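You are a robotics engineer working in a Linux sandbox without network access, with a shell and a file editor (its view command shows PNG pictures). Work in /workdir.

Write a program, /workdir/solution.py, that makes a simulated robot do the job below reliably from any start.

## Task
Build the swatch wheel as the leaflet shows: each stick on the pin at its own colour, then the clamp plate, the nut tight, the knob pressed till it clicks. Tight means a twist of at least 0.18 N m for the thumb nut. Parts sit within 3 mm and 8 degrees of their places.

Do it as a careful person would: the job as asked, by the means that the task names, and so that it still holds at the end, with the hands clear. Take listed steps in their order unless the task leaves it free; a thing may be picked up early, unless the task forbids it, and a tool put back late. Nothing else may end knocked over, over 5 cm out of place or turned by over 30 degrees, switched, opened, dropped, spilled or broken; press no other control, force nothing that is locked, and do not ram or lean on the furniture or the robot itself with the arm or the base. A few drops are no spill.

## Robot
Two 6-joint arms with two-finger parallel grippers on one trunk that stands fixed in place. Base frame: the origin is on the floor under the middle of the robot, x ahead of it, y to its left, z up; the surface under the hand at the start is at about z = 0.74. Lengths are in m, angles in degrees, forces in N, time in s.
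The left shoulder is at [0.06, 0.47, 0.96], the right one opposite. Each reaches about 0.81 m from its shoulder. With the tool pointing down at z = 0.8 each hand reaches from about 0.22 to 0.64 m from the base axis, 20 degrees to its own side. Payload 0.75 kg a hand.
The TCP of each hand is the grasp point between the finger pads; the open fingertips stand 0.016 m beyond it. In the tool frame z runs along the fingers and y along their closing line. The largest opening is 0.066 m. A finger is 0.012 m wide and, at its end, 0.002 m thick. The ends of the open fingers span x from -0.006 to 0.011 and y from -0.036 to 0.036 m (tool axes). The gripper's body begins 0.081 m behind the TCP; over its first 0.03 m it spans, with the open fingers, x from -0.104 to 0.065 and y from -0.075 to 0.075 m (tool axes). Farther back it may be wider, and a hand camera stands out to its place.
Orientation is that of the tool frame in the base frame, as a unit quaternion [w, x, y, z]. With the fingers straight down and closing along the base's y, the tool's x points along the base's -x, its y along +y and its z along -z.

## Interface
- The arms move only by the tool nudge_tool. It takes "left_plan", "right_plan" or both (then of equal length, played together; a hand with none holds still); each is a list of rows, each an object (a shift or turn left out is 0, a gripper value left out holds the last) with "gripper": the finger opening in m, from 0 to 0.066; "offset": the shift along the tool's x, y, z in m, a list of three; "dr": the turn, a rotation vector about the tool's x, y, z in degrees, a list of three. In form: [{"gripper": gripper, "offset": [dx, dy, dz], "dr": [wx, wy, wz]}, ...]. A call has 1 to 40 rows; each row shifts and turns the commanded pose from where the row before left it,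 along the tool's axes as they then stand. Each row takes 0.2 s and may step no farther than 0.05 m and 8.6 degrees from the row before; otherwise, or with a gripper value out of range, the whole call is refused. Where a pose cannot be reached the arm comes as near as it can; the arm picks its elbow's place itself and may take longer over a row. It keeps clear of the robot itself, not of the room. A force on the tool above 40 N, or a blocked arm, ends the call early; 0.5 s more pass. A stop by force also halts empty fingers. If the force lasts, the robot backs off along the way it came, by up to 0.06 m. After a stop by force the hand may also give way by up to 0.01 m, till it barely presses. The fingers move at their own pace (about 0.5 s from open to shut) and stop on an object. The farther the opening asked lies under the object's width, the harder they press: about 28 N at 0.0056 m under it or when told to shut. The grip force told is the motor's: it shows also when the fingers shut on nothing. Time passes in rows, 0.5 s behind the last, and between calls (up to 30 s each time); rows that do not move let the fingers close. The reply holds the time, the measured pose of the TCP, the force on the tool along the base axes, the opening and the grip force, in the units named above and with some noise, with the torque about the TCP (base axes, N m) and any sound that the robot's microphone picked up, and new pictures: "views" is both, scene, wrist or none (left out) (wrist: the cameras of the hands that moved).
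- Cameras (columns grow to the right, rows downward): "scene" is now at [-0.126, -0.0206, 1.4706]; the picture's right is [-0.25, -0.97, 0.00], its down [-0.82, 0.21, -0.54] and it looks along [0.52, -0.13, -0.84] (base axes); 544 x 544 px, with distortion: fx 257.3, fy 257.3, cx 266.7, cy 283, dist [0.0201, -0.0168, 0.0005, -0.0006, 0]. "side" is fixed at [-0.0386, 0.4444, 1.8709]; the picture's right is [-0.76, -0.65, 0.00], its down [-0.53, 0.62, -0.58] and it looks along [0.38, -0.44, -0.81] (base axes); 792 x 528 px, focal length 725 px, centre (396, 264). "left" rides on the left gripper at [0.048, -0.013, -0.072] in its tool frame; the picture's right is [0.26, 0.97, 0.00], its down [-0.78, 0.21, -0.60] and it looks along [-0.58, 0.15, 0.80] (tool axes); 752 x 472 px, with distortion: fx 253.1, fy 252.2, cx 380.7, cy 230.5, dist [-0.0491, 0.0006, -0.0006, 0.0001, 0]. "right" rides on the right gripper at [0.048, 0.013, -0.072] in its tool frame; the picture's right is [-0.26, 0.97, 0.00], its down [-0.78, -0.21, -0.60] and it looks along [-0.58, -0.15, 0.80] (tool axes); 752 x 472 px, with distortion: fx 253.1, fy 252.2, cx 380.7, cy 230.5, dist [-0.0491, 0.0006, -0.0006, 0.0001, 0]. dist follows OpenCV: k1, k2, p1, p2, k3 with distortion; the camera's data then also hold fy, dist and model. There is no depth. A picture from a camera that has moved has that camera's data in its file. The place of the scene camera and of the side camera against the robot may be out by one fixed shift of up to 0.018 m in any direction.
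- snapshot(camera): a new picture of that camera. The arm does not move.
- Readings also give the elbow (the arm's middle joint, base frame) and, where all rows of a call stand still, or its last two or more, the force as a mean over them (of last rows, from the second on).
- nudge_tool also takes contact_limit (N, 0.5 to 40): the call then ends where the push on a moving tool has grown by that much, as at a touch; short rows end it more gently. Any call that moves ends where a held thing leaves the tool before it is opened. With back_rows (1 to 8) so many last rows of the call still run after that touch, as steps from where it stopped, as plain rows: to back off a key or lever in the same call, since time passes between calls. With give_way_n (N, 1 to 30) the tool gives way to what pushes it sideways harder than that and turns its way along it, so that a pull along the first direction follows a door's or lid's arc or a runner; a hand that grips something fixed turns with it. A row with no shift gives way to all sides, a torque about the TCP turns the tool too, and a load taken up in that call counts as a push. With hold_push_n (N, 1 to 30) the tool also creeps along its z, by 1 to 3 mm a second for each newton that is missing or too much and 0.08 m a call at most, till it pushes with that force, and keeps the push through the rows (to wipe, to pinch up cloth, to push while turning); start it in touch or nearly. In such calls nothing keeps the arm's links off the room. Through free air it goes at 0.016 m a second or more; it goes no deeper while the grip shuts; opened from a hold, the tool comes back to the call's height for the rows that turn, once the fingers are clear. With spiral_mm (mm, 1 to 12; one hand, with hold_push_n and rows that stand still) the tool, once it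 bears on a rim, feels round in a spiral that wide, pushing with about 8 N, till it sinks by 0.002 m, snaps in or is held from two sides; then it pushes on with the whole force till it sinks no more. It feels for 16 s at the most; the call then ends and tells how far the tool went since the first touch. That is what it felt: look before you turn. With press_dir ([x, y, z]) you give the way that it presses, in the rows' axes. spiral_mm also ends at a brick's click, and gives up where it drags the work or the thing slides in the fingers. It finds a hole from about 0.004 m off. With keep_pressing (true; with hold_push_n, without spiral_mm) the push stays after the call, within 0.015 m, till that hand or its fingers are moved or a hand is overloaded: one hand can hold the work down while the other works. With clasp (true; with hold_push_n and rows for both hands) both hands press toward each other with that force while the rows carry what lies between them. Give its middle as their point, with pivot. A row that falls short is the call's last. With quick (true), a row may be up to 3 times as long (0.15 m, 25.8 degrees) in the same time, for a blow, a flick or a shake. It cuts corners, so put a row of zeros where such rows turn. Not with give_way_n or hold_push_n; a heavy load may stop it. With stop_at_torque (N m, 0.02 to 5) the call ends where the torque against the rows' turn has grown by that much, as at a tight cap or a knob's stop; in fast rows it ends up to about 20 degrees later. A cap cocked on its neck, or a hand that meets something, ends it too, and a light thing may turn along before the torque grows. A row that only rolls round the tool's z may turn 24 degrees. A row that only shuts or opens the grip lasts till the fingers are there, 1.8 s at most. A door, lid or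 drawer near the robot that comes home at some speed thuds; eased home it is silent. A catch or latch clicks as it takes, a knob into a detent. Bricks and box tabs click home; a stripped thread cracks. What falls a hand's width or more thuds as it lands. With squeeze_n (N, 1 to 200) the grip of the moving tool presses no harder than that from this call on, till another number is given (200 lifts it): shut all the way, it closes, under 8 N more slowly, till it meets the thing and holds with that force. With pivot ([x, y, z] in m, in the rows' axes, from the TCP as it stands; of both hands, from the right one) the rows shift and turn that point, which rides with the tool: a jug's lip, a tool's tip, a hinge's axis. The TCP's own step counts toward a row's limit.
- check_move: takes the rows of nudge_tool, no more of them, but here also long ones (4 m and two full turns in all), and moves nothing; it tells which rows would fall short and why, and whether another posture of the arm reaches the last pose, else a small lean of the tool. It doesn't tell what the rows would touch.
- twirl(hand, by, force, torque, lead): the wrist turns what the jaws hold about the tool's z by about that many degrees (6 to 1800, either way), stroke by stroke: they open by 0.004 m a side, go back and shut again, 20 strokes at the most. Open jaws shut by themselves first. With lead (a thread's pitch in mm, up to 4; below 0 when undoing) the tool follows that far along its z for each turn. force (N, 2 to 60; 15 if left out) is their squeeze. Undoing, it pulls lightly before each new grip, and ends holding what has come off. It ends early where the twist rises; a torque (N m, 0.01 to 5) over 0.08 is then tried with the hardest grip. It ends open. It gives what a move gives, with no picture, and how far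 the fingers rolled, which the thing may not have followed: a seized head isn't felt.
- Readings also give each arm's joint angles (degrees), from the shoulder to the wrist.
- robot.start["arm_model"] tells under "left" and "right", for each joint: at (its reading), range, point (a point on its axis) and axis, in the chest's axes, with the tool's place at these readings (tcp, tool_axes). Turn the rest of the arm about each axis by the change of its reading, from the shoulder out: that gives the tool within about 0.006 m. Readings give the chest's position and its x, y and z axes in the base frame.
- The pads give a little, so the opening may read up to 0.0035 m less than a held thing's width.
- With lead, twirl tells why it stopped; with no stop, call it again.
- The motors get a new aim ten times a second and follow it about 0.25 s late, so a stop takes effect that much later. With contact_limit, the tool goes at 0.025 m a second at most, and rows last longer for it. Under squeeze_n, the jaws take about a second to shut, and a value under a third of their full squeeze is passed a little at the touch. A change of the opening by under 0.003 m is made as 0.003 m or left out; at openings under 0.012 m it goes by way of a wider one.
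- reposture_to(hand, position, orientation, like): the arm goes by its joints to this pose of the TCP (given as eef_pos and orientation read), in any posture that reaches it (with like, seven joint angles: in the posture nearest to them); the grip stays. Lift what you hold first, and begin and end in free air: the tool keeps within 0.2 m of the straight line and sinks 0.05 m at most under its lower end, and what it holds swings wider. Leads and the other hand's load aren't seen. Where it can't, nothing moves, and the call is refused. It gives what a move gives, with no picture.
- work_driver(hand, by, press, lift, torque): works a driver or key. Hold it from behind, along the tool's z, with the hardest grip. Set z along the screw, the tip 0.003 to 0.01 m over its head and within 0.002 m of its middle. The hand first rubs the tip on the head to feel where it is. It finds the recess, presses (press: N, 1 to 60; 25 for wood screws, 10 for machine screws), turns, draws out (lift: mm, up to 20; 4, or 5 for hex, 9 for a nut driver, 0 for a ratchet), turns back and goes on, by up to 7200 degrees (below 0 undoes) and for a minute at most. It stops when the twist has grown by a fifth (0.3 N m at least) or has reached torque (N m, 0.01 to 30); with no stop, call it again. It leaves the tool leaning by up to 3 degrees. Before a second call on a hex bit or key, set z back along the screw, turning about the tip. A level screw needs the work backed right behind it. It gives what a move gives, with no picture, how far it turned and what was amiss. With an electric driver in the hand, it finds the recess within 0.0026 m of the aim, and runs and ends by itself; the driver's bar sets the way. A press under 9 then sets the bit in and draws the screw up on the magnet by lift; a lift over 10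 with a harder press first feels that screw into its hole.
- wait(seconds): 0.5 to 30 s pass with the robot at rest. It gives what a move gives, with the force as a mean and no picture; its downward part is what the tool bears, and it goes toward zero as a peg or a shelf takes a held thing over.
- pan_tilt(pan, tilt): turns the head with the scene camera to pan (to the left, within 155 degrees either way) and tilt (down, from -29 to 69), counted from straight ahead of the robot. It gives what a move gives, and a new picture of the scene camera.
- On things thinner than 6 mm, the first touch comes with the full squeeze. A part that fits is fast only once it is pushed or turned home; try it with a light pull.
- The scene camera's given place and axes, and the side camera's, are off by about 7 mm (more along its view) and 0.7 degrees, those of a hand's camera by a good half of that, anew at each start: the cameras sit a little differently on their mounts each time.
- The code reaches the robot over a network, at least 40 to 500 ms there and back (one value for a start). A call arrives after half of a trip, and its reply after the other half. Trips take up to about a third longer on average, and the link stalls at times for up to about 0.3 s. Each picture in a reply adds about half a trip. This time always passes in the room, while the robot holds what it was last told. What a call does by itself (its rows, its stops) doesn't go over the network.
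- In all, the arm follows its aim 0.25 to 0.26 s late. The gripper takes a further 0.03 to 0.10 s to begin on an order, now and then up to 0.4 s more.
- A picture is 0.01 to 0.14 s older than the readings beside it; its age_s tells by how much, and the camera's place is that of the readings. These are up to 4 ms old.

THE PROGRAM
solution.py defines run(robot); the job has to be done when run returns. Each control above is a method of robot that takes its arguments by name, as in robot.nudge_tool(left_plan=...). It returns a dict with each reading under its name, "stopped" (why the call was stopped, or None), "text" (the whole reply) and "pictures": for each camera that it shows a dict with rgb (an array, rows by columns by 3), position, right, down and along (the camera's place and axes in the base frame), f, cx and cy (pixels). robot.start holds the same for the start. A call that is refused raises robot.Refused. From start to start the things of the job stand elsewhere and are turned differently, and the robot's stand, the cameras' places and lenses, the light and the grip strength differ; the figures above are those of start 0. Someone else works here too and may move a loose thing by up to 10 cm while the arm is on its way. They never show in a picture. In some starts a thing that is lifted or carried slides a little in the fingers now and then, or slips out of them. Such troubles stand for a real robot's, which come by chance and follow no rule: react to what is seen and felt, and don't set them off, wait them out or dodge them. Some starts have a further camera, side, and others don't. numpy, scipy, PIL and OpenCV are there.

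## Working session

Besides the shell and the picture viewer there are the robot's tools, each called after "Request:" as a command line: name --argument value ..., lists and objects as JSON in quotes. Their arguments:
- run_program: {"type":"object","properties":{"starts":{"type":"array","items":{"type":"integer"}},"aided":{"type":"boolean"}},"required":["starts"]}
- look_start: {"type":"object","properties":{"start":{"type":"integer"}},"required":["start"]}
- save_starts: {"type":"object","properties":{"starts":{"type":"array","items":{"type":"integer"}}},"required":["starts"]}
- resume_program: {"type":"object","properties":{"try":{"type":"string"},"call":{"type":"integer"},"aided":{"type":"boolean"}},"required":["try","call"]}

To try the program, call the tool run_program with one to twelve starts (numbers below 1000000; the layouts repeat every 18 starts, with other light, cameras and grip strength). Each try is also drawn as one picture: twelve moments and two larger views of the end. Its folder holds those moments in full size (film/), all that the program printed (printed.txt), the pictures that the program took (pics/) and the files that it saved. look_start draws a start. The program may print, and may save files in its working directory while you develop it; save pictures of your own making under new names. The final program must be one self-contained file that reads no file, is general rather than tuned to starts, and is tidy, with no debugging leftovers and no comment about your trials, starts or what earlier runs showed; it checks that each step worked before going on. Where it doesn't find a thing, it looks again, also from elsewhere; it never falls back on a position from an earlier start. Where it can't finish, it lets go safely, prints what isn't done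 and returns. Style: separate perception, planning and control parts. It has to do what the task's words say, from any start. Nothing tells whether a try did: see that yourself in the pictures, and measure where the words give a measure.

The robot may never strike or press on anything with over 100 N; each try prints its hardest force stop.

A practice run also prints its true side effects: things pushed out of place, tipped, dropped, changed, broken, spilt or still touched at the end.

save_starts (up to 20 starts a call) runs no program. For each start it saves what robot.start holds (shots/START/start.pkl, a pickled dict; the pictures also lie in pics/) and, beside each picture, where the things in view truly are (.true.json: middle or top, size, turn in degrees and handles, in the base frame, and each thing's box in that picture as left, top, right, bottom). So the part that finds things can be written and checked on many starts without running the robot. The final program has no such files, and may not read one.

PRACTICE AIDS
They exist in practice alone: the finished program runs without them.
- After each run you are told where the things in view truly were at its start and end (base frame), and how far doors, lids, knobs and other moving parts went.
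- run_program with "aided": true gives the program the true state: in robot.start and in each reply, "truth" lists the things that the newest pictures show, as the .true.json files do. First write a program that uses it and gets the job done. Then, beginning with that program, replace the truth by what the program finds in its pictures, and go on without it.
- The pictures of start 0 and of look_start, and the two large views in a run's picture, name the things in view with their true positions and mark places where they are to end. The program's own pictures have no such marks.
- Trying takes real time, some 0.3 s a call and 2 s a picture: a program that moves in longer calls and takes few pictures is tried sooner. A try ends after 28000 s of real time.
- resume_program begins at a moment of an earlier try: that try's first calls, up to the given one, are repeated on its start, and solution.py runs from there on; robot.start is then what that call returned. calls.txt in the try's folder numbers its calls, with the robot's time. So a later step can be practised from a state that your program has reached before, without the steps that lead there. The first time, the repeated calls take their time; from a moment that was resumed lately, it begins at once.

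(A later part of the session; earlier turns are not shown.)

```bash
cd /workdir && wc -l src/*.py && cat src/a_geometry.py src/b_parts.py src/c1_view.py
```

```text
   99 src/a_geometry.py
   50 src/b_parts.py
  229 src/c1_view.py
  120 src/c2_wheel.py
   98 src/c3_stick.py
  174 src/c4_round.py
  285 src/d_kinematics.py
  302 src/e_arm.py
  276 src/f_bench.py
  322 src/g_job.py
 1955 total
import copy
from contextlib import suppress
from typing import NamedTuple

import cv2
import numpy as np
from scipy.spatial.transform import Rotation

MM = 0.001
UP = np.array([0.0, 0.0, 1.0])


# ======================================================================================
# Geometry: poses are 4 x 4 matrices, lengths in metres, angles in degrees
# ======================================================================================

def pose(rotation=np.eye(3), position=(0, 0, 0)):
    t = np.eye(4)
    t[:3, :3], t[:3, 3] = rotation, position
    return t


def shift(x=0.0, y=0.0, z=0.0):
    return pose(position=(x, y, z))


def rot(vector):
    return Rotation.from_rotvec(vector, degrees=True).as_matrix()


def turn(x=0.0, y=0.0, z=0.0):
    return pose(rot([x, y, z]))


def rotvec(rotation):
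    return Rotation.from_matrix(rotation[:3, :3]).as_rotvec(degrees=True)


def inverse(t):
    return pose(t[:3, :3].T, -t[:3, :3].T @ t[:3, 3])


def apply(t, points):
    return np.asarray(points, float) @ t[:3, :3].T + t[:3, 3]


def norm(v):
    return np.linalg.norm(v, axis=-1)


def unit(v):
    return v / np.maximum(norm(v), 1e-12)[..., None]


def wrap(angle):
    return (angle + 180.0) % 360.0 - 180.0


def heading(v):
    return float(np.degrees(np.arctan2(v[1], v[0])))


def polar(radius, angle, z=0.0):
    radius, angle, z = np.broadcast_arrays(radius, np.radians(angle), z)
    return np.stack([radius * np.cos(angle), radius * np.sin(angle), z], -1).astype(float)


def flat(position, yaw=0.0):
    """The pose of a level thing."""
    return pose(rot([0, 0, yaw]), position)


def righting(normal):
    """The smallest rotation that brings a direction upright."""
    axis = np.cross(normal, UP)
    return rot(unit(axis) * np.degrees(np.arctan2(norm(axis), normal[2])))


def tilt_of(t):
    return float(np.degrees(np.arccos(np.clip(t[2, 2], -1, 1))))


def difference(a, b):
    """Shift and rotation vector, in the base axes, that lead from pose b to pose a."""
    return a[:3, 3] - b[:3, 3], rotvec(a[:3, :3] @ b[:3, :3].T)


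def displaced(t, move, rotation=(0, 0, 0)):
    return pose(rot(rotation) @ t[:3, :3], t[:3, 3] + move)


def raised(t, height):
    return displaced(t, UP * height)


def quaternion_pose(position, q):
    return pose(Rotation.from_quat([q[1], q[2], q[3], q[0]]).as_matrix(), position)




# ======================================================================================
# The parts and the hand, each in its own frame
# ======================================================================================

TABLE = 0.74
BOARD = TABLE + 6 * MM
RAILS = TABLE + 16 * MM

# The wheel's origin is the middle of the hub's top; x points at the red sector, and the
# other colours follow clockwise. The leaflet puts the sticks on in this order, five a step.
COLOURS = {
    "red": (190, 20, 30), "orange": (235, 110, 25), "yellow": (235, 205, 40), "green": (40, 150, 60),
    "teal": (20, 150, 145), "blue": (25, 65, 185), "purple": (95, 30, 135), "pink": (235, 105, 165),
    "brown": (95, 50, 35), "black": (30, 30, 30),
}
HUB_HEIGHT = TABLE + 43 * MM
HUB_RADIUS, RIM_INNER, RIM_OUTER = 38.8 * MM, 70.1 * MM, 81.5 * MM
SECTOR_FLOOR, SECTOR_INNER, SECTOR_OUTER, SECTOR_HALF = -8.1 * MM, 41.4 * MM, 68 * MM, 15.0
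PIN_CIRCLE, PIN_HEIGHT = 32 * MM, 7.5 * MM
POST_RADIUS, POST_HEIGHT = 3 * MM, 46 * MM

# A stick's origin is the middle of its hole on the underside; x points at the nail.
STICK_WIDTH, STICK_THICKNESS, STICK_HOLE = 11.3 * MM, 3 * MM, 2.75 * MM
STICK_END, NAIL_START, NAIL_TIP, NAIL_WIDTH = -8.5 * MM, 49.9 * MM, 82.5 * MM, 18 * MM

# The round parts have their origins in the middle of their undersides.
PLATE_RADIUS, PLATE_THICKNESS, BOSS_RADIUS, PLATE_HEIGHT = 40 * MM, 7.5 * MM, 11 * MM, 19.5 * MM
NUT_RADIUS, NUT_HEIGHT, BORE = 14 * MM, 12 * MM, 3 * MM
KNOB_RADIUS, KNOB_GIRDLE, KNOB_HEIGHT = 12 * MM, 16 * MM, 24 * MM
KNOB_RINGS = np.array([(7.9, 0), (7.9, 9.6), (12, 12.8), (12, 18.3), (6.1, 24)]) * MM     # radius and height

# The heights of their undersides over the hub; the nut's thread takes at NUT_START.
PLATE_SEAT = 4 * MM
NUT_START, NUT_SEAT = 30 * MM, PLATE_SEAT + PLATE_HEIGHT
KNOB_SEAT = 38 * MM
TIGHT = 0.18            # N m

# A finger, from the inner face of the one on the tool's +y side: the tip's corners on the camera's
# side and on the far side, and the directions of the two edges that rise from them.
TIP_NEAR, TIP_FAR = np.array([8.8, 0, 16]) * MM, np.array([-0.9, 0, 16]) * MM
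TIP_THICKNESS = np.array([0, 2.39, 0]) * MM
EDGE_NEAR, EDGE_FAR = np.array([5.81, 13.49, -30]) * MM, np.array([-11.1, 3.12, -30]) * MM
WIDE_OPEN = 0.066


def seat(colour):
    """Where the stick of a colour belongs on the wheel."""
    return turn(z=-36.0 * list(COLOURS).index(colour)) @ shift(PIN_CIRCLE)


# ======================================================================================
# Perception: pictures, and the fitting of known outlines to them
# ======================================================================================

def camera_pose(picture):
    axes = np.array([picture["right"], picture["down"], picture["along"]]).T
    return pose(Rotation.from_matrix(axes).as_matrix(), picture["position"])


def hue_and_light(rgb):
    """A colour space in which shade counts for little."""
    root = np.sqrt(np.maximum(rgb, 0) / 255 + 0.02, dtype=np.float32)
    light = root.mean(-1, keepdims=True)
    return np.concatenate([2 * (root - light), 0.5 * light], -1)


class View:
    """A picture, the place it was taken from, and the outlines of what is known to block the sight."""

    def __init__(self, picture, place, gain=1.0):
        self.rgb = (picture["rgb"] * gain).astype(np.float32)
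        self.white, self.hues = self.rgb.min(2), hue_and_light(self.rgb)
        self.place, self.eye = place, place[:3, 3]
        self.focal = np.array([picture["f"], picture.get("fy", picture["f"])])
        self.centre = np.array([picture["cx"], picture["cy"]])
        self.distortion = picture.get("dist", (0, 0, 0, 0, 0))
        self.screens = []

    def _slopes(self, points):
        local = (points - self.eye) @ self.place[:3, :3]
        return np.clip(local[..., :2] / np.maximum(local[..., 2:], 1e-3), -30, 30)

    def _pixels(self, slopes):
        x, y = slopes[..., 0], slopes[..., 1]
        k1, k2, p1, p2, k3 = self.distortion
        r = np.minimum(x * x + y * y, 6.0)
        scale = 1 + r * (k1 + r * (k2 + r * k3))
        bent = [x * scale + 2 * p1 * x * y + p2 * (r + 2 * x * x), y * scale + 2 * p2 * x * y + p1 * (r + 2 * y * y)]
        return np.stack(bent, -1) * self.focal + self.centre

    def project(self, points):
        return self._pixels(self._slopes(points))

    def placed(self, place):
        view = copy.copy(self)
        view.place, view.eye = place, place[:3, 3]
        return view

    def behind(self, *solids):
        """The same view, less what these convex solids (sets of points) hide."""
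        view = copy.copy(self)
        view.screens = list(self.screens)
        for solid in solids:
            corners = cv2.convexHull(self._slopes(solid).astype(np.float32))[:, 0].astype(float)
            normals = unit(np.roll(corners, -1, 0) - corners) @ [[0, -1], [1, 0]]
            view.screens.append((normals, (normals * corners).sum(1)))
        return view

    def sees(self, points, margin=2.0):
        slopes = self._slopes(points)
        pixels = self._pixels(slopes)
        seen = ((pixels > margin) & (pixels < np.array(self.white.shape[::-1]) - 1 - margin)).all(-1)
        for normals, offsets in self.screens:
            seen &= (slopes @ normals.T - offsets).max(-1) > margin / self.focal[0]
        return seen

    @staticmethod
    def sample(image, pixels):
        grid = pixels.reshape(-1, pixels.shape[-2], 2).astype(np.float32)
        values = cv2.remap(image, grid[..., 0], grid[..., 1], cv2.INTER_LINEAR, borderMode=cv2.BORDER_REPLICATE)
        return values.reshape(pixels.shape[:-1] + image.shape[2:])

    def colours(self, points):
        return self.sample(self.rgb, self.project(points))

    def plan(self, centre, span, step):
        """The level plane through a point as seen from above: its points, their colours, and which are seen."""
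        offsets = np.arange(-span, span + step / 2, step)
        points = centre + np.stack(np.broadcast_arrays(offsets[:, None], offsets, 0.0), -1)
        return points, self.colours(points), self.sees(points)

    def find_edges(self, channel, edges, reach, contrast):
        """Looks across each edge for the channel's steepest rise, or steepest change if it has several layers."""
        points, tangents, rises = edges
        pixels = self.project(points)
        along = unit(self.project(points + 1e-4 * tangents) - pixels)
        across = along @ [[0, 1], [-1, 0]]
        across *= np.where((across * (self.project(points + 1e-4 * rises) - pixels)).sum(1) < 0, -1, 1)[:, None]
        steps = np.arange(-reach - 1, reach + 1.01, 0.25)
        lines = pixels[:, None] + steps[:, None] * across[:, None]
        profiles = np.mean([self.sample(channel, lines + k * along[:, None]) for k in (-1, 0, 1)], 0)
        slopes, steps = profiles[:, 8:] - profiles[:, :-8], steps[4:-4]
        slopes = cv2.blur(norm(slopes) if slopes.ndim == 3 else slopes, (3, 1))
        peaks = (slopes[:, 1:-1] >= slopes[:, :-2]) & (slopes[:, 1:-1] > slopes[:, 2:])
        best = 1 + (slopes[:, 1:-1] * peaks * np.exp(-0.5 * (steps[1:-1] / reach) ** 2)).argmax(1)
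        rows = np.arange(len(points))
        before, top, after = (slopes[rows, best + k] for k in (-1, 0, 1))
        offsets = steps[best] + 0.25 * np.clip(0.5 * (before - after) / (before - 2 * top + after - 1e-9), -1, 1)
        return pixels + offsets[:, None] * across, across, peaks[rows, best - 1] & (top > contrast)


def level_edges(points, rises):
    """Edges that run level: their points, their directions, and the directions in which the channel rises."""
    rises = np.broadcast_to(rises, points.shape)
    return np.stack([points, np.cross(rises, UP), rises])


def straight_edge(start, end, rise, count):
    points = np.linspace(start, end, count)
    return np.stack(np.broadcast_arrays(points, unit(points[-1] - points[0]), np.array(rise, float)))


def round_edge(radius, z, outward, angles=np.arange(0, 360, 10)):
    return level_edges(polar(radius, angles, z), polar(outward, angles))


def joined(edges):
    return np.concatenate(edges, axis=1)


def silhouette(solids, eye, spacing):
    """The outer edges of convex solids that overlap, seen from a point; the channel rises inward."""
    frame, cones, edges = righting(eye), [], []
    for solid in solids:
        local = (solid - eye) @ frame.T
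        corners = solid[cv2.convexHull((local[:, :2] / -local[:, 2:]).astype(np.float32), returnPoints=False)[:, 0]]
        following = np.roll(corners, -1, 0)
        inward = np.cross(following - eye, corners - eye)
        counts = (norm(inward) / norm(eye) / spacing).astype(int)
        cones.append(unit(inward))
        edges += [straight_edge(a, b, rise, count + 2)[:, 1:-1]
                  for a, b, rise, count in zip(corners, following, cones[-1], counts)]
    edges = joined(edges)
    covers = sum(((edges[0] - eye) @ cone.T).min(1) > -0.4 * MM for cone in cones)
    return edges[:, covers == 1]


class Fit(NamedTuple):
    pose: np.ndarray
    support: float          # the share of the visible outline that was found
    count: int              # how many points of it were found
    doubt: np.ndarray       # standard deviations of the shift and the turn


def fit_outline(view, channel, contrast, outline, guess, doubt, reaches=(8, 5, 3, 2, 2), prior=None):
    """Moves a thing till its outline lies on the picture's edges.

    outline gives the edges seen from a point in the thing's frame; doubt is how far the
    thing may be from the prior pose, as shifts and turns about its own axes.
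    """
    prior, t = guess if prior is None else prior, guess
    nudges = [pose(rot(np.degrees(d[3:])), d[:3]) for d in 1e-5 * np.eye(6)]
    scale = np.r_[doubt[:3], np.radians(doubt[3:])]
    for reach in reaches:
        edges = outline(apply(inverse(t), view.eye))
        edges = edges[:, view.sees(apply(t, edges[0]), reach + 1)]
        if edges.shape[1] < 6:
            return Fit(t, 0.0, 0, np.array(doubt))
        placed = apply(t, edges[0]), edges[1] @ t[:3, :3].T, edges[2] @ t[:3, :3].T
        pixels, across, found = view.find_edges(channel, placed, reach, contrast)

        def misses(at):
            return ((view.project(apply(at, edges[0])) - pixels) * across).sum(1)

        for _ in range(4):
            miss = misses(t)
            jacobian = np.stack([(misses(t @ nudge) - miss) / 1e-5 for nudge in nudges], 1) * scale
            weights = found / (1 + (4 * miss / reach) ** 2) ** 1.5 / (0.35 * reach) ** 2
            away = inverse(prior) @ t
            away = np.r_[away[:3, 3], np.radians(rotvec(away))] / scale
            normal = jacobian.T @ (jacobian * weights[:, None]) + np.eye(6)
            step = -np.linalg.solve(normal, jacobian.T @ (weights * miss) + away) * scale
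            t = t @ pose(rot(np.degrees(step[3:])), step[:3])
    close = found & (np.abs(misses(t)) < 0.9)
    return Fit(t, float(close.mean()), int(close.sum()), np.sqrt(np.diag(np.linalg.inv(normal))) * doubt)


def peaks_of(score, count, radius):
    """Row and column of the highest separate peaks."""
    size = 2 * radius + 1
    rows, columns = np.nonzero((score == cv2.dilate(score, np.ones((size, size)))) & (score > 0))
    order = np.argsort(-score[rows, columns])[:count]
    return list(zip(rows[order], columns[order]))


# ---- The hand's own fingers ----------------------------------------------------------

def finger_solids(gap):
    """The fingers and their bulky roots as convex solids in the tool frame."""
    near = TIP_NEAR + TIP_THICKNESS
    blade = np.array([TIP_NEAR, near, TIP_FAR, near + 2 * EDGE_NEAR, TIP_FAR + 2.4 * EDGE_FAR,
                      TIP_NEAR + 2.1 * EDGE_NEAR * [1, 0.23, 1]])
    root = np.array([(x, y, z) for x in (-60, 19) for y in (16, 70) for z in (-30, -58)]) * MM
    return [(solid + [0, gap / 2, 0]) * [1, side, 1] for side in (-1, 1) for solid in (blade, root)]


def finger_outline(gap):
    near, edges = TIP_NEAR + TIP_THICKNESS, []
    for start, end, outward, count in ((TIP_NEAR, TIP_FAR, (0, -0.3, 1), 6),
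                                       (TIP_FAR, TIP_FAR + EDGE_FAR, (-1, -0.3, 0.5), 12),
                                       (near, near + EDGE_NEAR, (1, 0.3, 0.5), 12)):
        edge = straight_edge(start + 0.1 * (end - start), start + 0.85 * (end - start), outward, count)
        edge[0, :, 1] += gap / 2
        edges += [edge, edge * [1, -1, 1]]
    return joined(edges)


def true_mount(picture, mount, gap):
    """Where the camera really sits in the tool frame, from the look of the fingers; None if they are unclear."""
    view = View(picture, mount)
    light, edges = view.rgb.max(2), finger_outline(gap)
    grid = np.arange(-12, 12.1, 1.5) * MM
    shifts = np.stack(np.meshgrid(grid, grid, grid), -1).reshape(-1, 1, 3)
    inside, outside = (view.sample(np.log(light + 30), view.project(edges[0] + side * MM * edges[2] + shifts))
                       for side in (-1, 1))
    guess = shift(*shifts[np.minimum(outside - inside, 0.6).mean(1).argmax(), 0])
    fit = fit_outline(view, light, 12, lambda eye: edges, guess, [0.01] * 3 + [0.7] * 3, (5, 4, 3, 2, 2))
    return inverse(fit.pose) @ mount if fit.support > 0.75 else None


def white_balance(picture, place):
    """Gains that make the bare table a standard grey."""
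    view = View(picture, place)
    _, colours, seen = view.plan(np.array([0.36, place[1, 3] / 2, TABLE]), 0.12, 0.004)
    colours = colours[seen]
    light = colours.mean(1)
    return np.array([128, 132, 134]) / np.median(colours[light > 0.6 * np.percentile(light, 80)], 0)
```

```bash
cd /workdir && cat src/g_job.py
```

```text
# ======================================================================================
# The job
# ======================================================================================

class Job(Bench):

    def __init__(self, robot):
        super().__init__(robot)
        self.tight = self.clicked = False

    def task(self, part):
        """The arm that is to fit a part, the part, and how it holds it or could hold it."""
        if arm := self.holder(part):
            return arm, part, [arm.hold]
        arm, lying = self.taker(part), self.lying[part]
        return arm, part, [expected_hold(part, grip, lying) for grip in grips_for(arm, part, lying)]

    # ---- Threading a part onto its pin or the post

    def bring(self, part):
        """Fetches a part to above the wheel; gives the arm, and the part's pose on its peg's tip as from the wheel."""
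        arm, _, _ = task = self.task(part)
        if arm.held is not part:
            self.present_wheel([task])
            self.take(arm, part)
        for _ in range(4):
            tasks = [self.task(part)]
            if room_for(tasks, self.wheel) <= 0 and bench_place(tasks, self.wheel) is None:
                self.set_down(arm)
                raise Mishap(f"the {part} sat badly in the fingers")
            self.present_wheel(tasks)
            self.travel(arm, threading_pose(arm, self.wheel, part, arm.hold))
            view = arm.look()
            self.check_hold(arm, view)
            if self.see_wheel(arm, view) and (t := threading_pose(arm, self.wheel, part, arm.hold)) is not None:
                return arm, inverse(self.wheel) @ t @ arm.hold
        raise Mishap("the wheel does not stay under the hand")

    def over(self, arm, tip, height):
        return raised(self.wheel @ tip, height) @ inverse(arm.hold)

    def offset(self, arm, tip):
        """Where the held part's hole is seen to be from its peg's tip."""
        view = arm.look()
        self.check_hold(arm, view)
        if not self.see_wheel(arm, view):
            raise Mishap("the wheel has moved")
        return (arm.pose @ arm.hold - self.wheel @ tip)[:3, 3]

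    def thread_pin(self, arm, tip):
        """Brings a stick's hole over its pin and lowers it, again and again till it is seen to be on."""
        clear = 3.5 * MM
        arm.arrive(self.over(arm, tip, clear), via=[self.over(arm, tip, 0.03)])
        self.offset(arm, tip)
        for aside in SEEKING[:9]:
            hole, goal = arm.hold[:3, 3], displaced(self.over(arm, tip, 0), aside)
            if norm(arm.miss(goal, hole)[:2]) > 0.7 * MM:
                arm.settle(raised(goal, clear), 0.7 * MM, hole)
            arm.lower(raised(goal, -6 * MM), hole)
            offset = self.offset(arm, tip)
            if offset[2] < -3.2 * MM and norm(offset[:2]) < 1.8 * MM:
                return
            arm.rise(max(clear - offset[2], 5 * MM))
            arm.arrive(self.over(arm, tip, clear))
        raise Mishap(f"the {arm.held} does not go onto its pin")

    def thread_post(self, arm, tip):
        """Tries a round part on the post with a light touch, since it tips easily, till it slips on.

        The height at which it seems to touch shows how far the camera misjudges its distance.
        """
        arm.arrive(self.over(arm, tip, 6 * MM), via=[self.over(arm, tip, 0.03)])
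        self.offset(arm, tip)
        touch = 0.5 * MM
        for aside in SEEKING:
            ray = (arm.pose @ arm.hold - arm.pose @ arm.mount)[:3, 3]
            hole, goal = arm.hold[:3, 3], displaced(self.over(arm, tip, 0), aside + ray * touch / ray[2])
            arm.settle(raised(goal, 3.5 * MM), 0.6 * MM, hole)
            arm.feel_down(raised(goal, -6 * MM), hole)
            offset = self.offset(arm, tip)
            if offset[2] < -3.3 * MM and norm(offset[:2]) < 2.5 * MM:
                return
            touch = (touch + 2 * np.clip(offset[2], -1.5 * MM, 3 * MM)) / 3
            arm.rise(max(6 * MM, 6 * MM - offset[2]))
        raise Mishap(f"the {arm.held} does not go onto the post")

    def let_go(self, arm):
        self.fitted.append(arm.held.name)
        arm.open(arm.held.width + 9 * MM)
        arm.rise(0.035)
        arm.open(WIDE_OPEN)

    # ---- Sticks

    def fit_stick(self, stick):
        if stick.name not in self.fitted:
            arm, tip = self.bring(stick)
            self.thread_pin(arm, tip)
            arm.ease_grip()
            arm.lower(self.over(arm, seat(stick.name), -MM), apply(arm.hold, (STICK_GRIP, 0, 0)), push=2 * MM)
            self.let_go(arm)
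        if not self.inspect_sticks([stick]):
            raise Mishap(f"the {stick} is not on its pin")

    def inspect_sticks(self, sticks):
        """Looks till each stick is seen on its pin; the others count as loose again."""
        for view in self.views_of_wheel(self.working):
            sticks = [stick for stick in sticks if not stick_is_seated(view, self.wheel, stick)]
            if not sticks:
                return True
        for stick in sticks:
            self.fitted.remove(stick.name)
            self.forget(stick, self.wheel[:3, 3])
        return False

    def fit_sticks(self):
        tasks = self.persist(lambda: [self.task(stick) for stick in STICKS])
        self.persist(self.present_wheel, [])
        self.persist(self.align_arms)
        self.persist(self.present_wheel, tasks, 4)
        for _ in range(4):
            for stick in STICKS:
                if stick.name not in self.fitted:
                    self.persist(self.fit_stick, stick)
            if self.persist(self.inspect_sticks, STICKS):
                return
        raise Mishap("the sticks do not stay on their pins")

    # ---- Plate, nut and knob

    def inspect_post(self, part, height):
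        """Looks till a round part is seen on the post at about a height; tells whether it is."""
        seen = (height_on_post(view, self.wheel, part, [height]) for view in self.views_of_wheel(self.working))
        return any(found is not None and abs(found - height) < 4 * MM for found in seen)

    def is_on_post(self, part, height):
        """Brings the books up to date on a part that has left the hand, on purpose or by slipping out."""
        gone = part in self.hints and part not in self.lying and not self.holder(part)
        on_post = gone and self.inspect_post(part, height)
        self.fitted = [name for name in self.fitted if name != part.name] + [part.name] * on_post
        return on_post

    def put_on_post(self, part, rest):
        """Slides a part down the post to the height where it rests."""
        if self.is_on_post(part, rest):
            return
        arm, tip = self.bring(part)
        self.thread_post(arm, tip)
        for height in np.arange(rest - MM, POST_HEIGHT - 0.008, 0.011)[::-1]:
            if arm.lower(self.over(arm, tip, height - POST_HEIGHT), arm.hold[:3, 3], push=3 * MM) > 3 * MM:
                break
        self.let_go(arm)
        if not self.is_on_post(part, rest):
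            self.forget(part, self.wheel[:3, 3])
            raise Mishap(f"the {part} is not down on the post")

    def upright_arm(self):
        """The arm for work on the post with the fingers straight down, and the wheel within its reach."""
        arm = max(self.arms, key=lambda arm: (room_to_thread(arm, self.wheel, NUT, NUT_HOLD) > 0, arm is self.working))
        self.present_wheel([(arm, NUT, [NUT_HOLD])])
        return arm

    def reach_for_nut(self):
        """Brings an open hand straight down about the nut."""
        arm = self.upright_arm()
        self.travel(arm, turning_grip(arm, self.wheel, NUT_START))
        arm.arrive(raised(turning_grip(arm, self.wheel, NUT_START), 0.035), gap=WIDE_OPEN)
        view = arm.look()
        if not self.see_wheel(arm, view):
            raise Mishap("the wheel has moved")
        height = height_on_post(arm.as_now(view), self.wheel, NUT, (NUT_START, NUT_SEAT)) or NUT_START
        grip = turning_grip(arm, self.wheel, np.clip(height, NUT_SEAT, NUT_START))
        arm.settle(raised(grip, 0.016), 1.1 * MM, tries=4, gap=NUT.width + 0.012)
        arm.lower(grip, push=3 * MM)
        return arm

    @staticmethod
    def grip_nut(arm):
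        """Winds the open hand back and takes a fresh grip; gives the twist that the wrist's own friction shows."""
        if arm.squeeze > 5:
            arm.open(NUT.width + 0.01)
        if arm.q[5] > 10 - STROKE / 2:
            arm.roll(-STROKE / 2 - arm.q[5])
        friction = np.clip(abs(arm.twist), 0.04, 0.1)
        arm.close()
        if not arm.grips(NUT.width):
            raise Mishap("the fingers have lost the nut")
        return friction

    def run_nut_down(self, arm):
        """Turns the nut briskly, stroke by stroke, till it meets the plate."""
        friction = self.grip_nut(arm)
        for _ in range(20):
            if arm.roll(STROKE / 2 - arm.q[5], stop_at_torque=0.1):
                friction = self.grip_nut(arm)
                continue
            for _ in range(2):
                arm.roll(4)
                if arm.twist > friction + TIGHT / 2:
                    return friction
        raise Mishap("the nut does not come down")

    def draw_nut_tight(self, arm, friction):
        """Turns on by small steps till the twist is well over the one asked for; bears down to keep the wheel still."""
        for bearing, margin in ((5 * MM, 1.4), (7 * MM, 1.35), (9 * MM, 1.3), (11 * MM, 1.2)):
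            arm.nudge(-UP * bearing)
            twists, tight = [], False
            while not tight and len(twists) < 16 and arm.q[5] < STROKE / 2 + 15:
                arm.roll(5)
                twists.append(arm.twist - friction)
                tight = sum(twists[-3:]) / 3 > margin * TIGHT or min(([0] + twists)[-2:]) > 1.7 * TIGHT
                if twists[-1] < max(twists) - 0.17:
                    break
            arm.nudge(UP * bearing)
            if tight:
                return
            friction = self.grip_nut(arm)
        raise Mishap("the nut does not get tight")

    def tighten_nut(self):
        arm = self.reach_for_nut()
        self.draw_nut_tight(arm, self.run_nut_down(arm))
        arm.open(NUT.width + 0.01)
        arm.rise(0.04)
        arm.open(WIDE_OPEN)
        if not self.inspect_post(NUT, NUT_SEAT + MM):
            raise Mishap("the nut is stiff, but not down on the plate")
        self.tight = True

    def press_with_fingertips(self):
        arm = self.upright_arm()
        self.travel(arm, pressing_pose(arm, self.wheel))
        arm.arrive(raised(pressing_pose(arm, self.wheel), 0.025), gap=WIDE_OPEN)
        if not self.see_wheel(arm):
            raise Mishap("the wheel has moved")
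        arm.close()
        arm.settle(raised(pressing_pose(arm, self.wheel), 8 * MM), MM)
        arm.lower(raised(pressing_pose(arm, self.wheel), 2 * MM), push=MM)
        arm.press(-PAD[:3, 3], 28, shove=0.024)
        arm.rise(0.025)
        arm.open(WIDE_OPEN)

    def fit_knob(self):
        """Sets the knob on lightly, as the pads would slide under a hard push; the fingertips press it home."""
        if not self.is_on_post(KNOB, KNOB_SEAT + MM):
            arm, tip = self.bring(KNOB)
            for each in self.arms:
                each.heard_click = False
            self.thread_post(arm, tip)
            arm.press(arm.hold[:3, 3], 9)
            self.let_go(arm)
            if not self.is_on_post(KNOB, KNOB_SEAT + MM):
                self.forget(KNOB, self.wheel[:3, 3])
                raise Mishap("the knob is not on the post")
        if not any(arm.heard_click for arm in self.arms):
            self.press_with_fingertips()
        self.clicked = any(arm.heard_click for arm in self.arms)
        if not self.clicked:
            raise Mishap("the knob has not clicked")

    # ---- The whole

    def recover(self):
        """After a mishap: notes what has slipped out, and draws the working hand clear."""
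        arm = self.working
        if arm is None:
            return
        if arm.held and not arm.grips(arm.held.width):
            self.forget(arm.held, arm.pose[:3, 3])
            arm.held = None
        if not arm.held:
            arm.open(float(np.clip(arm.gap + 8 * MM, 0.02, WIDE_OPEN)))
        if arm.pose[2, 3] < TRAVEL_HEIGHT - 0.02:
            arm.rise(0.03)

    def persist(self, step, *arguments, tries=6):
        for left in reversed(range(tries)):
            try:
                return step(*arguments)
            except Mishap as mishap:
                if not left:
                    raise
                print(f"Trying again: {mishap}")
            with suppress(Mishap):
                self.recover()

    def build(self):
        self.persist(self.calibrate)
        self.persist(self.locate_wheel)
        self.fit_sticks()
        self.persist(self.put_on_post, PLATE, PLATE_SEAT)
        self.persist(self.put_on_post, NUT, NUT_START)
        self.persist(self.tighten_nut, tries=4)
        self.persist(self.fit_knob)

    def clear_hands(self):
        """Lays down what is still held, and parks both arms."""
        with suppress(Mishap):
            self.recover()
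        for arm in self.arms:
            if arm.held:
                with suppress(Mishap):
                    self.persist(lambda: arm.held and self.set_down(arm), tries=3)
        if self.working:
            with suppress(Mishap):
                self.persist(self.working.fly, parking(self.working), tries=3)

    def undone(self):
        missing = [f"the {part} is not fitted" for part in PARTS if part.name not in self.fitted]
        return missing + ["the nut is not tight"] * (not self.tight) + ["the knob has not clicked"] * (not self.clicked)


def run(robot):
    job = Job(robot)
    try:
        job.build()
    except Mishap as mishap:
        print(f"Stopping: {mishap}")
    job.clear_hands()
    print("Not done: " + "; ".join(job.undone()) if job.undone() else "The swatch wheel is built.")
```

```bash
cd /workdir && cat src/c2_wheel.py src/c3_stick.py src/c4_round.py
```

```text
# ---- The wheel -----------------------------------------------------------------------

def wheel_outline(eye):
    """The borders of the coloured sectors, and the hub and rim where they cut across them."""
    floor, tops = [], []
    for middle in np.arange(0, 360, 36):
        arc = middle + np.linspace(-12.5, 12.5, 8)
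        for side in (-1, 1):
            angle = middle + side * SECTOR_HALF
            floor.append(level_edges(polar(np.linspace(44, 66, 10) * MM, angle, SECTOR_FLOOR),
                                     polar(side, angle + 90)))
        floor += [round_edge(SECTOR_INNER, SECTOR_FLOOR, -1, arc), round_edge(SECTOR_OUTER, SECTOR_FLOOR, 1, arc)]
        tops += [round_edge(HUB_RADIUS, 0, -1, arc), round_edge(RIM_INNER, 0, 1, arc)]
    floor, tops = joined(floor), joined(tops)

    def sighted(points, z):
        return (points + (eye - points) * ((z - points[:, 2]) / (eye[2] - points[:, 2]))[:, None])[:, :2]

    over, under = norm(sighted(floor[0], 0)), sighted(tops[0], SECTOR_FLOOR)
    off_middle = np.abs((np.degrees(np.arctan2(under[:, 1], under[:, 0])) + 18) % 36 - 18)
    on_colour = (norm(under) > SECTOR_INNER + MM) & (norm(under) < SECTOR_OUTER - MM) & (off_middle < SECTOR_HALF - 1.5)
    return joined([floor[:, (over > HUB_RADIUS + MM) & (over < RIM_INNER - MM)], tops[:, on_colour]])


def wheel_guesses(view, near, span, yaws, count=3):
    """The likeliest poses of the wheel about a place, from its ring of colours."""
    step = 3 * MM
    cells = int(SECTOR_OUTER / step)
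    points, colours, seen = view.plan(near + UP * SECTOR_FLOOR, span + cells * step, step)
    picture = hue_and_light(colours)
    picture = (picture - np.float32([0, 0, 0, 0.3])) * seen[..., None]
    palette = hue_and_light(np.array(list(COLOURS.values())))
    palette -= palette.mean(0)
    x, y = np.mgrid[-cells:cells + 1, -cells:cells + 1] * step
    ring = (np.abs(np.hypot(x, y) - 54 * MM) < 12 * MM)[..., None]
    scores = []
    for yaw in yaws:
        sector = np.round((yaw - np.degrees(np.arctan2(y, x))) / 36).astype(int) % 10
        scores.append(cv2.matchTemplate(picture, palette[sector] * ring, cv2.TM_CCORR))
    scores = np.array(scores)
    return [flat(points[row + cells, column + cells] - UP * SECTOR_FLOOR, yaws[scores[:, row, column].argmax()])
            for row, column in peaks_of(scores.max(0), count, 3)]


def stick_solid(t):
    """A stick's shaft and nail as convex solids."""
    def box(x0, x1, width, height):
        return apply(t, [(x, y, z) for x in (x0, x1) for y in (-width / 2, width / 2) for z in (0, height)])
    return [box(STICK_END, NAIL_START, STICK_WIDTH, STICK_THICKNESS), box(NAIL_START, NAIL_TIP, NAIL_WIDTH, 6 * MM)]


def drum_solid(t, radius, bottom, top):
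    return apply(t, np.vstack([polar(radius, np.arange(0, 360, 20), z) for z in (bottom, top)]))


def wheel_load(t, fitted):
    """What hides parts of the wheel, given the names of the things on it."""
    solids = [stick_solid(t @ seat(name))[0] for name in fitted if name in COLOURS]
    if Plate.name in fitted:
        solids += Plate.solids(t @ shift(z=PLATE_SEAT)) + [drum_solid(t, NUT_RADIUS, PLATE_HEIGHT, POST_HEIGHT)]
    return solids


def fit_wheel(view, guess, fitted, tilt):
    t, doubt = guess, [0.01, 0.01, 0.015, tilt, tilt, 8]
    for reaches in ((8, 6, 4), (3, 2, 2)):
        fit = fit_outline(view.behind(*wheel_load(t, fitted)), view.white, 12, wheel_outline, t, doubt, reaches, guess)
        t = fit.pose
    return fit


def rough_wheel(view, guess, fitted):
    """A better guess for a wheel that is close to the camera, where a small error is many pixels."""
    scale = view.focal[0] / norm(guess[:3, 3] - view.eye)
    reaches = [max(int(scale * reach * MM), 6) for reach in (14, 11, 8, 5)]
    return fit_outline(view.behind(*wheel_load(guess, fitted)), view.white, 25, wheel_outline, guess,
                       [0.015, 0.015, 0.015, 2, 2, 3], reaches).pose


def find_wheel(view, expected, fitted, tilt, known):
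    """The wheel at or about a pose, or None; tilt is how far from level it may seem to be."""
    def by_colours(span, swing):
        yaws = heading(expected[:3, 0]) + np.arange(-swing, swing + 1, 4)
        for lift in (0, -8 * MM, 8 * MM):
            yield wheel_guesses(view, np.r_[expected[:2, 3], HUB_HEIGHT + lift], span, yaws)

    def guess_groups():
        if known:
            yield [expected]
            yield from by_colours(0.02, 12)
            yield [rough_wheel(view, expected, fitted)]
        yield from by_colours(0.13, 180)

    best, most = None, 0.55
    for index, guesses in enumerate(guess_groups()):
        for guess in guesses:
            fit = fit_wheel(view, guess, fitted, tilt)
            merit = fit.support - 15 * max(abs(fit.pose[2, 3] - HUB_HEIGHT) - 5 * MM, 0)
            if merit > most and tilt_of(fit.pose) < 12 and fit.count >= 40 and sectors_match(view, fit.pose, fitted):
                best, most = fit, merit + 0.02
            if most > 0.85:
                return best
        if index and most > 0.74:
            break
    return best


def sectors_match(view, t, fitted):
    """Whether the colours lie as the pose has them; the outline alone also fits a sector further on."""
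    clear, palette = view.behind(*wheel_load(t, fitted)), hue_and_light(np.array(list(COLOURS.values())))
    patch = polar(np.linspace(50, 64, 5)[:, None] * MM, np.linspace(-12, 12, 9), SECTOR_FLOOR).reshape(-1, 3)
    misses = np.zeros(10)
    for index in range(10):
        points = apply(t @ turn(z=-36 * index), patch)
        seen = clear.sees(points)
        if seen.sum() >= 5:
            misses += np.roll(norm(palette - np.median(hue_and_light(view.colours(points))[seen], 0)), -index)
    return misses.argmin() == 0


# ---- The sticks ----------------------------------------------------------------------

def shaft_outline(eye, count=24):
    """The white shaft's sides and end, the nail's root, and the hole's rim where its wall does not show."""
    top, half, across = STICK_THICKNESS, STICK_WIDTH / 2, np.linspace(-4, 4, 8)
    end = top / 2 if eye[0] < STICK_END else top
    root = np.stack(np.broadcast_arrays(NAIL_START + 0.05 * across ** 2 * MM, across * MM, top), 1)
    edges = [straight_edge((STICK_END, -4 * MM, end), (STICK_END, 4 * MM, end), (1, 0, 0), 8),
             level_edges(root, polar(-1, -6 * across)),
             round_edge(STICK_HOLE, top, 1, heading(eye) + np.linspace(-95, 95, 12))]
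    for side in (-1, 1):
        z = top / 2 if side * eye[1] > half else top
        edges.append(straight_edge((STICK_END + MM, side * half, z), (NAIL_START - 2 * MM, side * half, z),
                                   (0, -side, 0), count))
    return joined(edges)


def stick_outline(eye):
    """The shaft and the almond of the nail."""
    x, y = np.array([(58, 8.7), (66, 8.3), (72, 6.8), (76, 5.0), (79, 3.1), (81, 1.1)]).T * MM
    almond = np.stack(np.broadcast_arrays(np.r_[x, x[::-1]], np.r_[y, -y[::-1]], STICK_THICKNESS), 1)
    return joined([shaft_outline(eye, 10), level_edges(almond, unit(np.cross(np.gradient(almond, axis=0), UP)))])


def nail_colour(view, t):
    """The name of the nail's colour, judged against the white of the shaft; None if it is hidden."""
    def median(x0, x1):
        points = apply(t, [(x, y, 4 * MM) for x in np.linspace(x0, x1, 8) for y in (-2.5 * MM, 0, 2.5 * MM)])
        seen = view.sees(points)
        return np.median(view.colours(points)[seen], 0) if seen.sum() >= 6 else None

    nail, shaft = median(NAIL_START + 5 * MM, NAIL_TIP - 9 * MM), median(20 * MM, NAIL_START - 4 * MM)
    if nail is None or shaft is None:
        return None
    misses = norm(hue_and_light(np.array(list(COLOURS.values()))) - hue_and_light(nail / shaft * 215))
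    return list(COLOURS)[misses.argmin()] if misses.min() < 0.3 else None


def stick_guesses(view, colour, near, span, count=6):
    """The likeliest poses about a place: a patch of the colour with a white strip leading away from it."""
    points, colours, seen = view.plan(near + UP * STICK_THICKNESS, span + 0.07, 1.5 * MM)
    likeness = np.exp(-(norm(hue_and_light(colours) - hue_and_light(np.array(COLOURS[colour]))) / 0.3) ** 2) * seen
    nail_middle, yaws, guesses = 65 * MM, np.arange(0, 360, 3), []
    strip = polar(np.linspace(20, 66, 12) * MM, yaws[:, None] + 180)
    for row, column in peaks_of(cv2.GaussianBlur(likeness, (0, 0), 3.0), 30, 4):
        for slide in polar(np.array([0, 3, 3, 3, 3]) * MM, np.array([0, 0, 90, 180, 270])):
            middle = points[row, column] + slide
            lines = [middle + strip + polar(aside * MM, yaws[:, None] + 90) for aside in (-9, -3, 3, 9)]
            left, left_in, right_in, right = (view.sample(view.white, view.project(line)) for line in lines)
            ridge = np.minimum(left_in, right_in) / (np.maximum(left, right) + 20)
            score = (np.clip(ridge - 0.9, 0, 0.4) * view.sees(lines[1])).mean(1)
            yaw = yaws[score.argmax()]
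            place = middle - polar(nail_middle, yaw) - UP * STICK_THICKNESS
            if norm(place - near) < span + 0.01:
                guesses.append((score.max() * likeness[row, column] ** 0.3, flat(place, yaw)))
    return [guess for score, guess in sorted(guesses, key=lambda pair: -pair[0])[:count] if score > 0.03]


class Stick:
    width, opening = STICK_WIDTH, 0.026
    solids = staticmethod(stick_solid)

    def __init__(self, colour):
        self.name = colour

    def __str__(self):
        return f"{self.name} stick"

    def find(self, view, near, span):
        """The stick with its hole within span of a place, or None."""
        best = None
        for guess in stick_guesses(view, self.name, near, span):
            fit = fit_outline(view, view.white, 12, shaft_outline, guess, [0.008, 0.005, 0.008, 1.5, 1.5, 6],
                              (8, 6, 4, 3, 2))
            whole = view.sees(apply(fit.pose, [(0, 0, 0), (NAIL_START + 0.01, 0, 0)])).all()
            good = whole and fit.count >= 25 and fit.support > (best.support if best else 0.6)
            if good and nail_colour(view, fit.pose) == self.name:
                best = fit
                if best.support > 0.85:
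                    break
        return best

    @staticmethod
    def refit(view, guess, doubt=(0.004, 0.001, 0.0012, 1, 1.5, 1.5)):
        """The stick near a pose that is fairly well known, against whatever background."""
        channel = view.hues * np.float32([1, 1, 1, 3])
        return fit_outline(view, channel, 0.02, stick_outline, guess, doubt, (6, 4, 3, 2, 2))


def stick_is_seated(view, wheel, stick):
    place = wheel @ seat(stick.name)
    fits = [stick.refit(view, place @ turn(z=yaw), (MM, MM, MM, 1, 1, 3)) for yaw in (0, -3.5, 3.5)]
    fit = max(fits, key=lambda fit: fit.count)
    move, rotation = difference(fit.pose, place)
    near = norm(move[:2]) < 2 * MM and abs(move[2]) < 2.5 * MM and norm(rotation) < 6.5
    return near and fit.count >= 28 and fit.support > 0.58 and nail_colour(view, fit.pose) == stick.name


# ---- The plate, the nut and the knob -------------------------------------------------

def ring_mean(image, inner, outer):
    """The mean over a ring about each cell; the radii are counted in cells."""
    radius = np.hypot(*np.mgrid[-int(outer):int(outer) + 1, -int(outer):int(outer) + 1])
    kernel = ((radius >= inner) & (radius <= outer)).astype(np.float32)
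    return cv2.filter2D(image, -1, kernel / kernel.sum(), borderType=cv2.BORDER_REPLICATE)


def bore_score(colours, radius):
    """How much each cell of a millimetre plan looks like a dark hole in an even disc, and that disc's colour."""
    light = np.log(colours.max(2) + 10)
    face = ring_mean(light, 5.5, radius - 2)
    spread = np.sqrt(np.maximum(ring_mean(light ** 2, 5.5, radius - 2) - face ** 2, 0))
    return np.minimum(face - ring_mean(light, 0, 2), 1.0) - 3 * spread, ring_mean(colours, 5.5, radius - 2)


def warmth(colours):
    return (colours[..., 0] - colours[..., 2]) / (colours[..., 0] + colours[..., 2] + 20)


def is_magenta(colours):
    red, green, blue = np.moveaxis(colours, -1, 0)
    return (red > 1.9 * green + 10) & (blue > 1.25 * green) & (red > 1.25 * blue)


class RoundPart:
    """What the three have in common. Each is sought in the level plane at its height sighted, and
    tried at each of its yaws. Of its outline the share likeness has to show where it lies loose, and
    the share support on the post; there it may lean by about play. The fingertips may go down to its
    height grip_floor."""

    opening, likeness, play = 0.05, 0.6, 1

    def __str__(self):
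        return self.name

    @staticmethod
    def channel(view):
        return view.hues

    def find(self, view, near, span):
        """The part, standing upright within span of a place, or None."""
        points, colours, seen = view.plan(near + UP * self.sighted, span + 0.025, MM)
        score = self.score(colours) * seen * (norm((points - near)[..., :2]) < span)
        best = None
        for row, column in peaks_of((score * (score > 0.15)).astype(np.float32), 4, 8):
            ray = points[row, column] - view.eye
            for lift in (0, -5 * MM, 5 * MM, -10 * MM):
                guess = flat(points[row, column] + ray * lift / ray[2] - UP * self.sighted)
                fit = self.refit(view, guess, (0.005, 0.005, 0.005, 1.5, 1.5, 10))
                level = abs(fit.pose[2, 3] - near[2]) < 0.02
                if level and fit.count >= 20 and fit.support > (best.support if best else self.likeness):
                    best = fit
                if best and best.support > 0.85:
                    return best
        return best

    def refit(self, view, guess, doubt=(0.002, 0.002, 0.002, 2, 2, 10)):
        channel = self.channel(view)
        fits = [fit_outline(view, channel, self.contrast, self.outline, guess @ turn(z=yaw), doubt, (6, 4, 3, 2, 2))
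                for yaw in self.yaws]
        fit = max(fits, key=lambda fit: fit.count)
        return fit._replace(pose=fit.pose @ turn(z=-heading((inverse(guess) @ fit.pose)[:3, 0])))


class Plate(RoundPart):
    name, height, sighted, yaws = "clamp plate", PLATE_HEIGHT, PLATE_HEIGHT, (0,)
    contrast, support, width, grip_floor = 0.025, 0.45, 2 * BOSS_RADIUS, PLATE_THICKNESS

    @staticmethod
    def solids(t):
        return [drum_solid(t, PLATE_RADIUS, PLATE_THICKNESS / 2, PLATE_THICKNESS),
                drum_solid(t, BOSS_RADIUS, 0, PLATE_HEIGHT)]

    @staticmethod
    def channel(view):
        yellowness = np.log((view.rgb[..., 1] + 15) / (view.rgb[..., 2] + 15))
        return np.dstack([view.hues, 0.2 * yellowness])

    @staticmethod
    def score(colours):
        score, face = bore_score(colours, BOSS_RADIUS / MM)
        return score * np.clip(warmth(face) / 0.25, 0, 1)

    @staticmethod
    def outline(eye):
        return joined([round_edge(PLATE_RADIUS, PLATE_THICKNESS, 1, np.arange(0, 360, 6)),
                       round_edge(BOSS_RADIUS, PLATE_HEIGHT, 1, np.arange(0, 360, 15)),
                       round_edge(BORE, PLATE_HEIGHT, 1, np.arange(0, 360, 15))])


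class Nut(RoundPart):
    name, height, sighted, yaws = "thumb nut", NUT_HEIGHT, NUT_HEIGHT, (0, 10, 20)
    contrast, support, width, grip_floor = 0.015, 0.62, 2 * NUT_RADIUS, 0.0

    @staticmethod
    def solids(t):
        return [drum_solid(t, NUT_RADIUS + MM, 0, NUT_HEIGHT)]

    @staticmethod
    def score(colours):
        score, face = bore_score(colours, NUT_RADIUS / MM)
        return score * np.clip((0.35 - warmth(face)) / 0.1, 0, 1)

    @staticmethod
    def outline(eye):
        flats = [level_edges(polar(NUT_RADIUS, angle) + polar(np.array([-2.2, 0, 2.2]) * MM, angle + 90, NUT_HEIGHT),
                             polar(1, angle)) for angle in range(0, 360, 30)]
        return joined(flats + [round_edge(BORE, NUT_HEIGHT, 1, np.arange(0, 360, 20))])


class Knob(RoundPart):
    name, height, sighted, yaws = "gem knob", KNOB_HEIGHT, KNOB_GIRDLE, (0, 15, 30)
    contrast, support, width, grip_floor = 0.02, 0.55, 2 * KNOB_RADIUS, 6 * MM
    likeness, play = 0.72, 7

    @staticmethod
    def solids(t):
        return [drum_solid(t, KNOB_RADIUS + MM, 0, KNOB_HEIGHT)]

    @staticmethod
    def channel(view):
        return view.hues * np.float32([1, 1, 1, 4])

    @staticmethod
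    def score(colours):
        magenta = is_magenta(colours).astype(np.float32)
        return ring_mean(magenta, 0, 10) - 2 * ring_mean(magenta, 16, 20)

    @staticmethod
    def outline(eye):
        """The silhouette of the eight-sided stem and gem, and the edges between the facets of its crown."""
        rings = polar(KNOB_RINGS[:, :1], np.arange(0, 360, 45), KNOB_RINGS[:, 1:])
        edges = [silhouette([np.vstack(rings[:2]), np.vstack(rings[1:])], eye, 1.5 * MM)]
        girdle, top = rings[-2:]
        normals = unit(np.cross(np.roll(girdle, -1, 0) - girdle, top - girdle))
        shown = (normals * unit(eye - girdle)).sum(1) > 0.25
        for k in np.nonzero(shown)[0]:
            edges.append(straight_edge(top[k], top[(k + 1) % 8], normals[k] * [1, 1, 0], 4)[:, 1:-1])
            if shown[k - 1]:
                edges.append(straight_edge(top[k], girdle[k], normals[k] - normals[k - 1], 6)[:, 1:-1])
        return joined(edges)

    def refit(self, view, guess, *doubt):
        """Edges alone are also found on the nut and the wheel, so the colour has to be right."""
        fit = super().refit(view, guess, *doubt)
        face = apply(fit.pose, polar(np.array([[3], [6], [9]]) * MM, np.arange(0, 360, 30), KNOB_GIRDLE))
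        return fit if is_magenta(view.colours(face)).mean() > 0.4 else fit._replace(support=0.0, count=0)


def height_on_post(view, wheel, part, heights):
    """How far over the hub a round part is seen to sit on the post, about one of some heights; or None."""
    doubt = (MM / 2, MM / 2, 0.004, part.play, part.play, 10)
    fit = max((part.refit(view, wheel @ shift(z=height), doubt) for height in heights), key=lambda fit: fit.count)
    place = inverse(wheel) @ fit.pose
    on_post = norm(place[:2, 3]) < 2 * MM and tilt_of(place) < 4 + 2 * part.play
    return place[2, 3] if on_post and fit.count >= 20 and fit.support > part.support else None


def held_pose(view, part, tool, hold):
    """A part's pose in the tool frame, sought near its last one as it may slide or tip between the pads; or None."""
    pads, best = shift(4 * MM, 0, 9 * MM), None
    for sink, slide, pitch in [(0, 0, 0)] + [(sink, slide, pitch) for pitch in (0, 8, -8, 18, -18, 30, -30)
                                             for slide in (0, 4, -4) for sink in (0, 4)][1:]:
        slipped = shift(slide * MM, 0, sink * MM) @ pads @ turn(y=pitch) @ inverse(pads)
        fit = part.refit(view, tool @ slipped @ hold)
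        if best is None or fit.count > best.count + 3:
            best = fit
        if best.support > 0.72:
            break
    return inverse(tool) @ best.pose if best.count >= 14 and best.support > 0.55 else None
```

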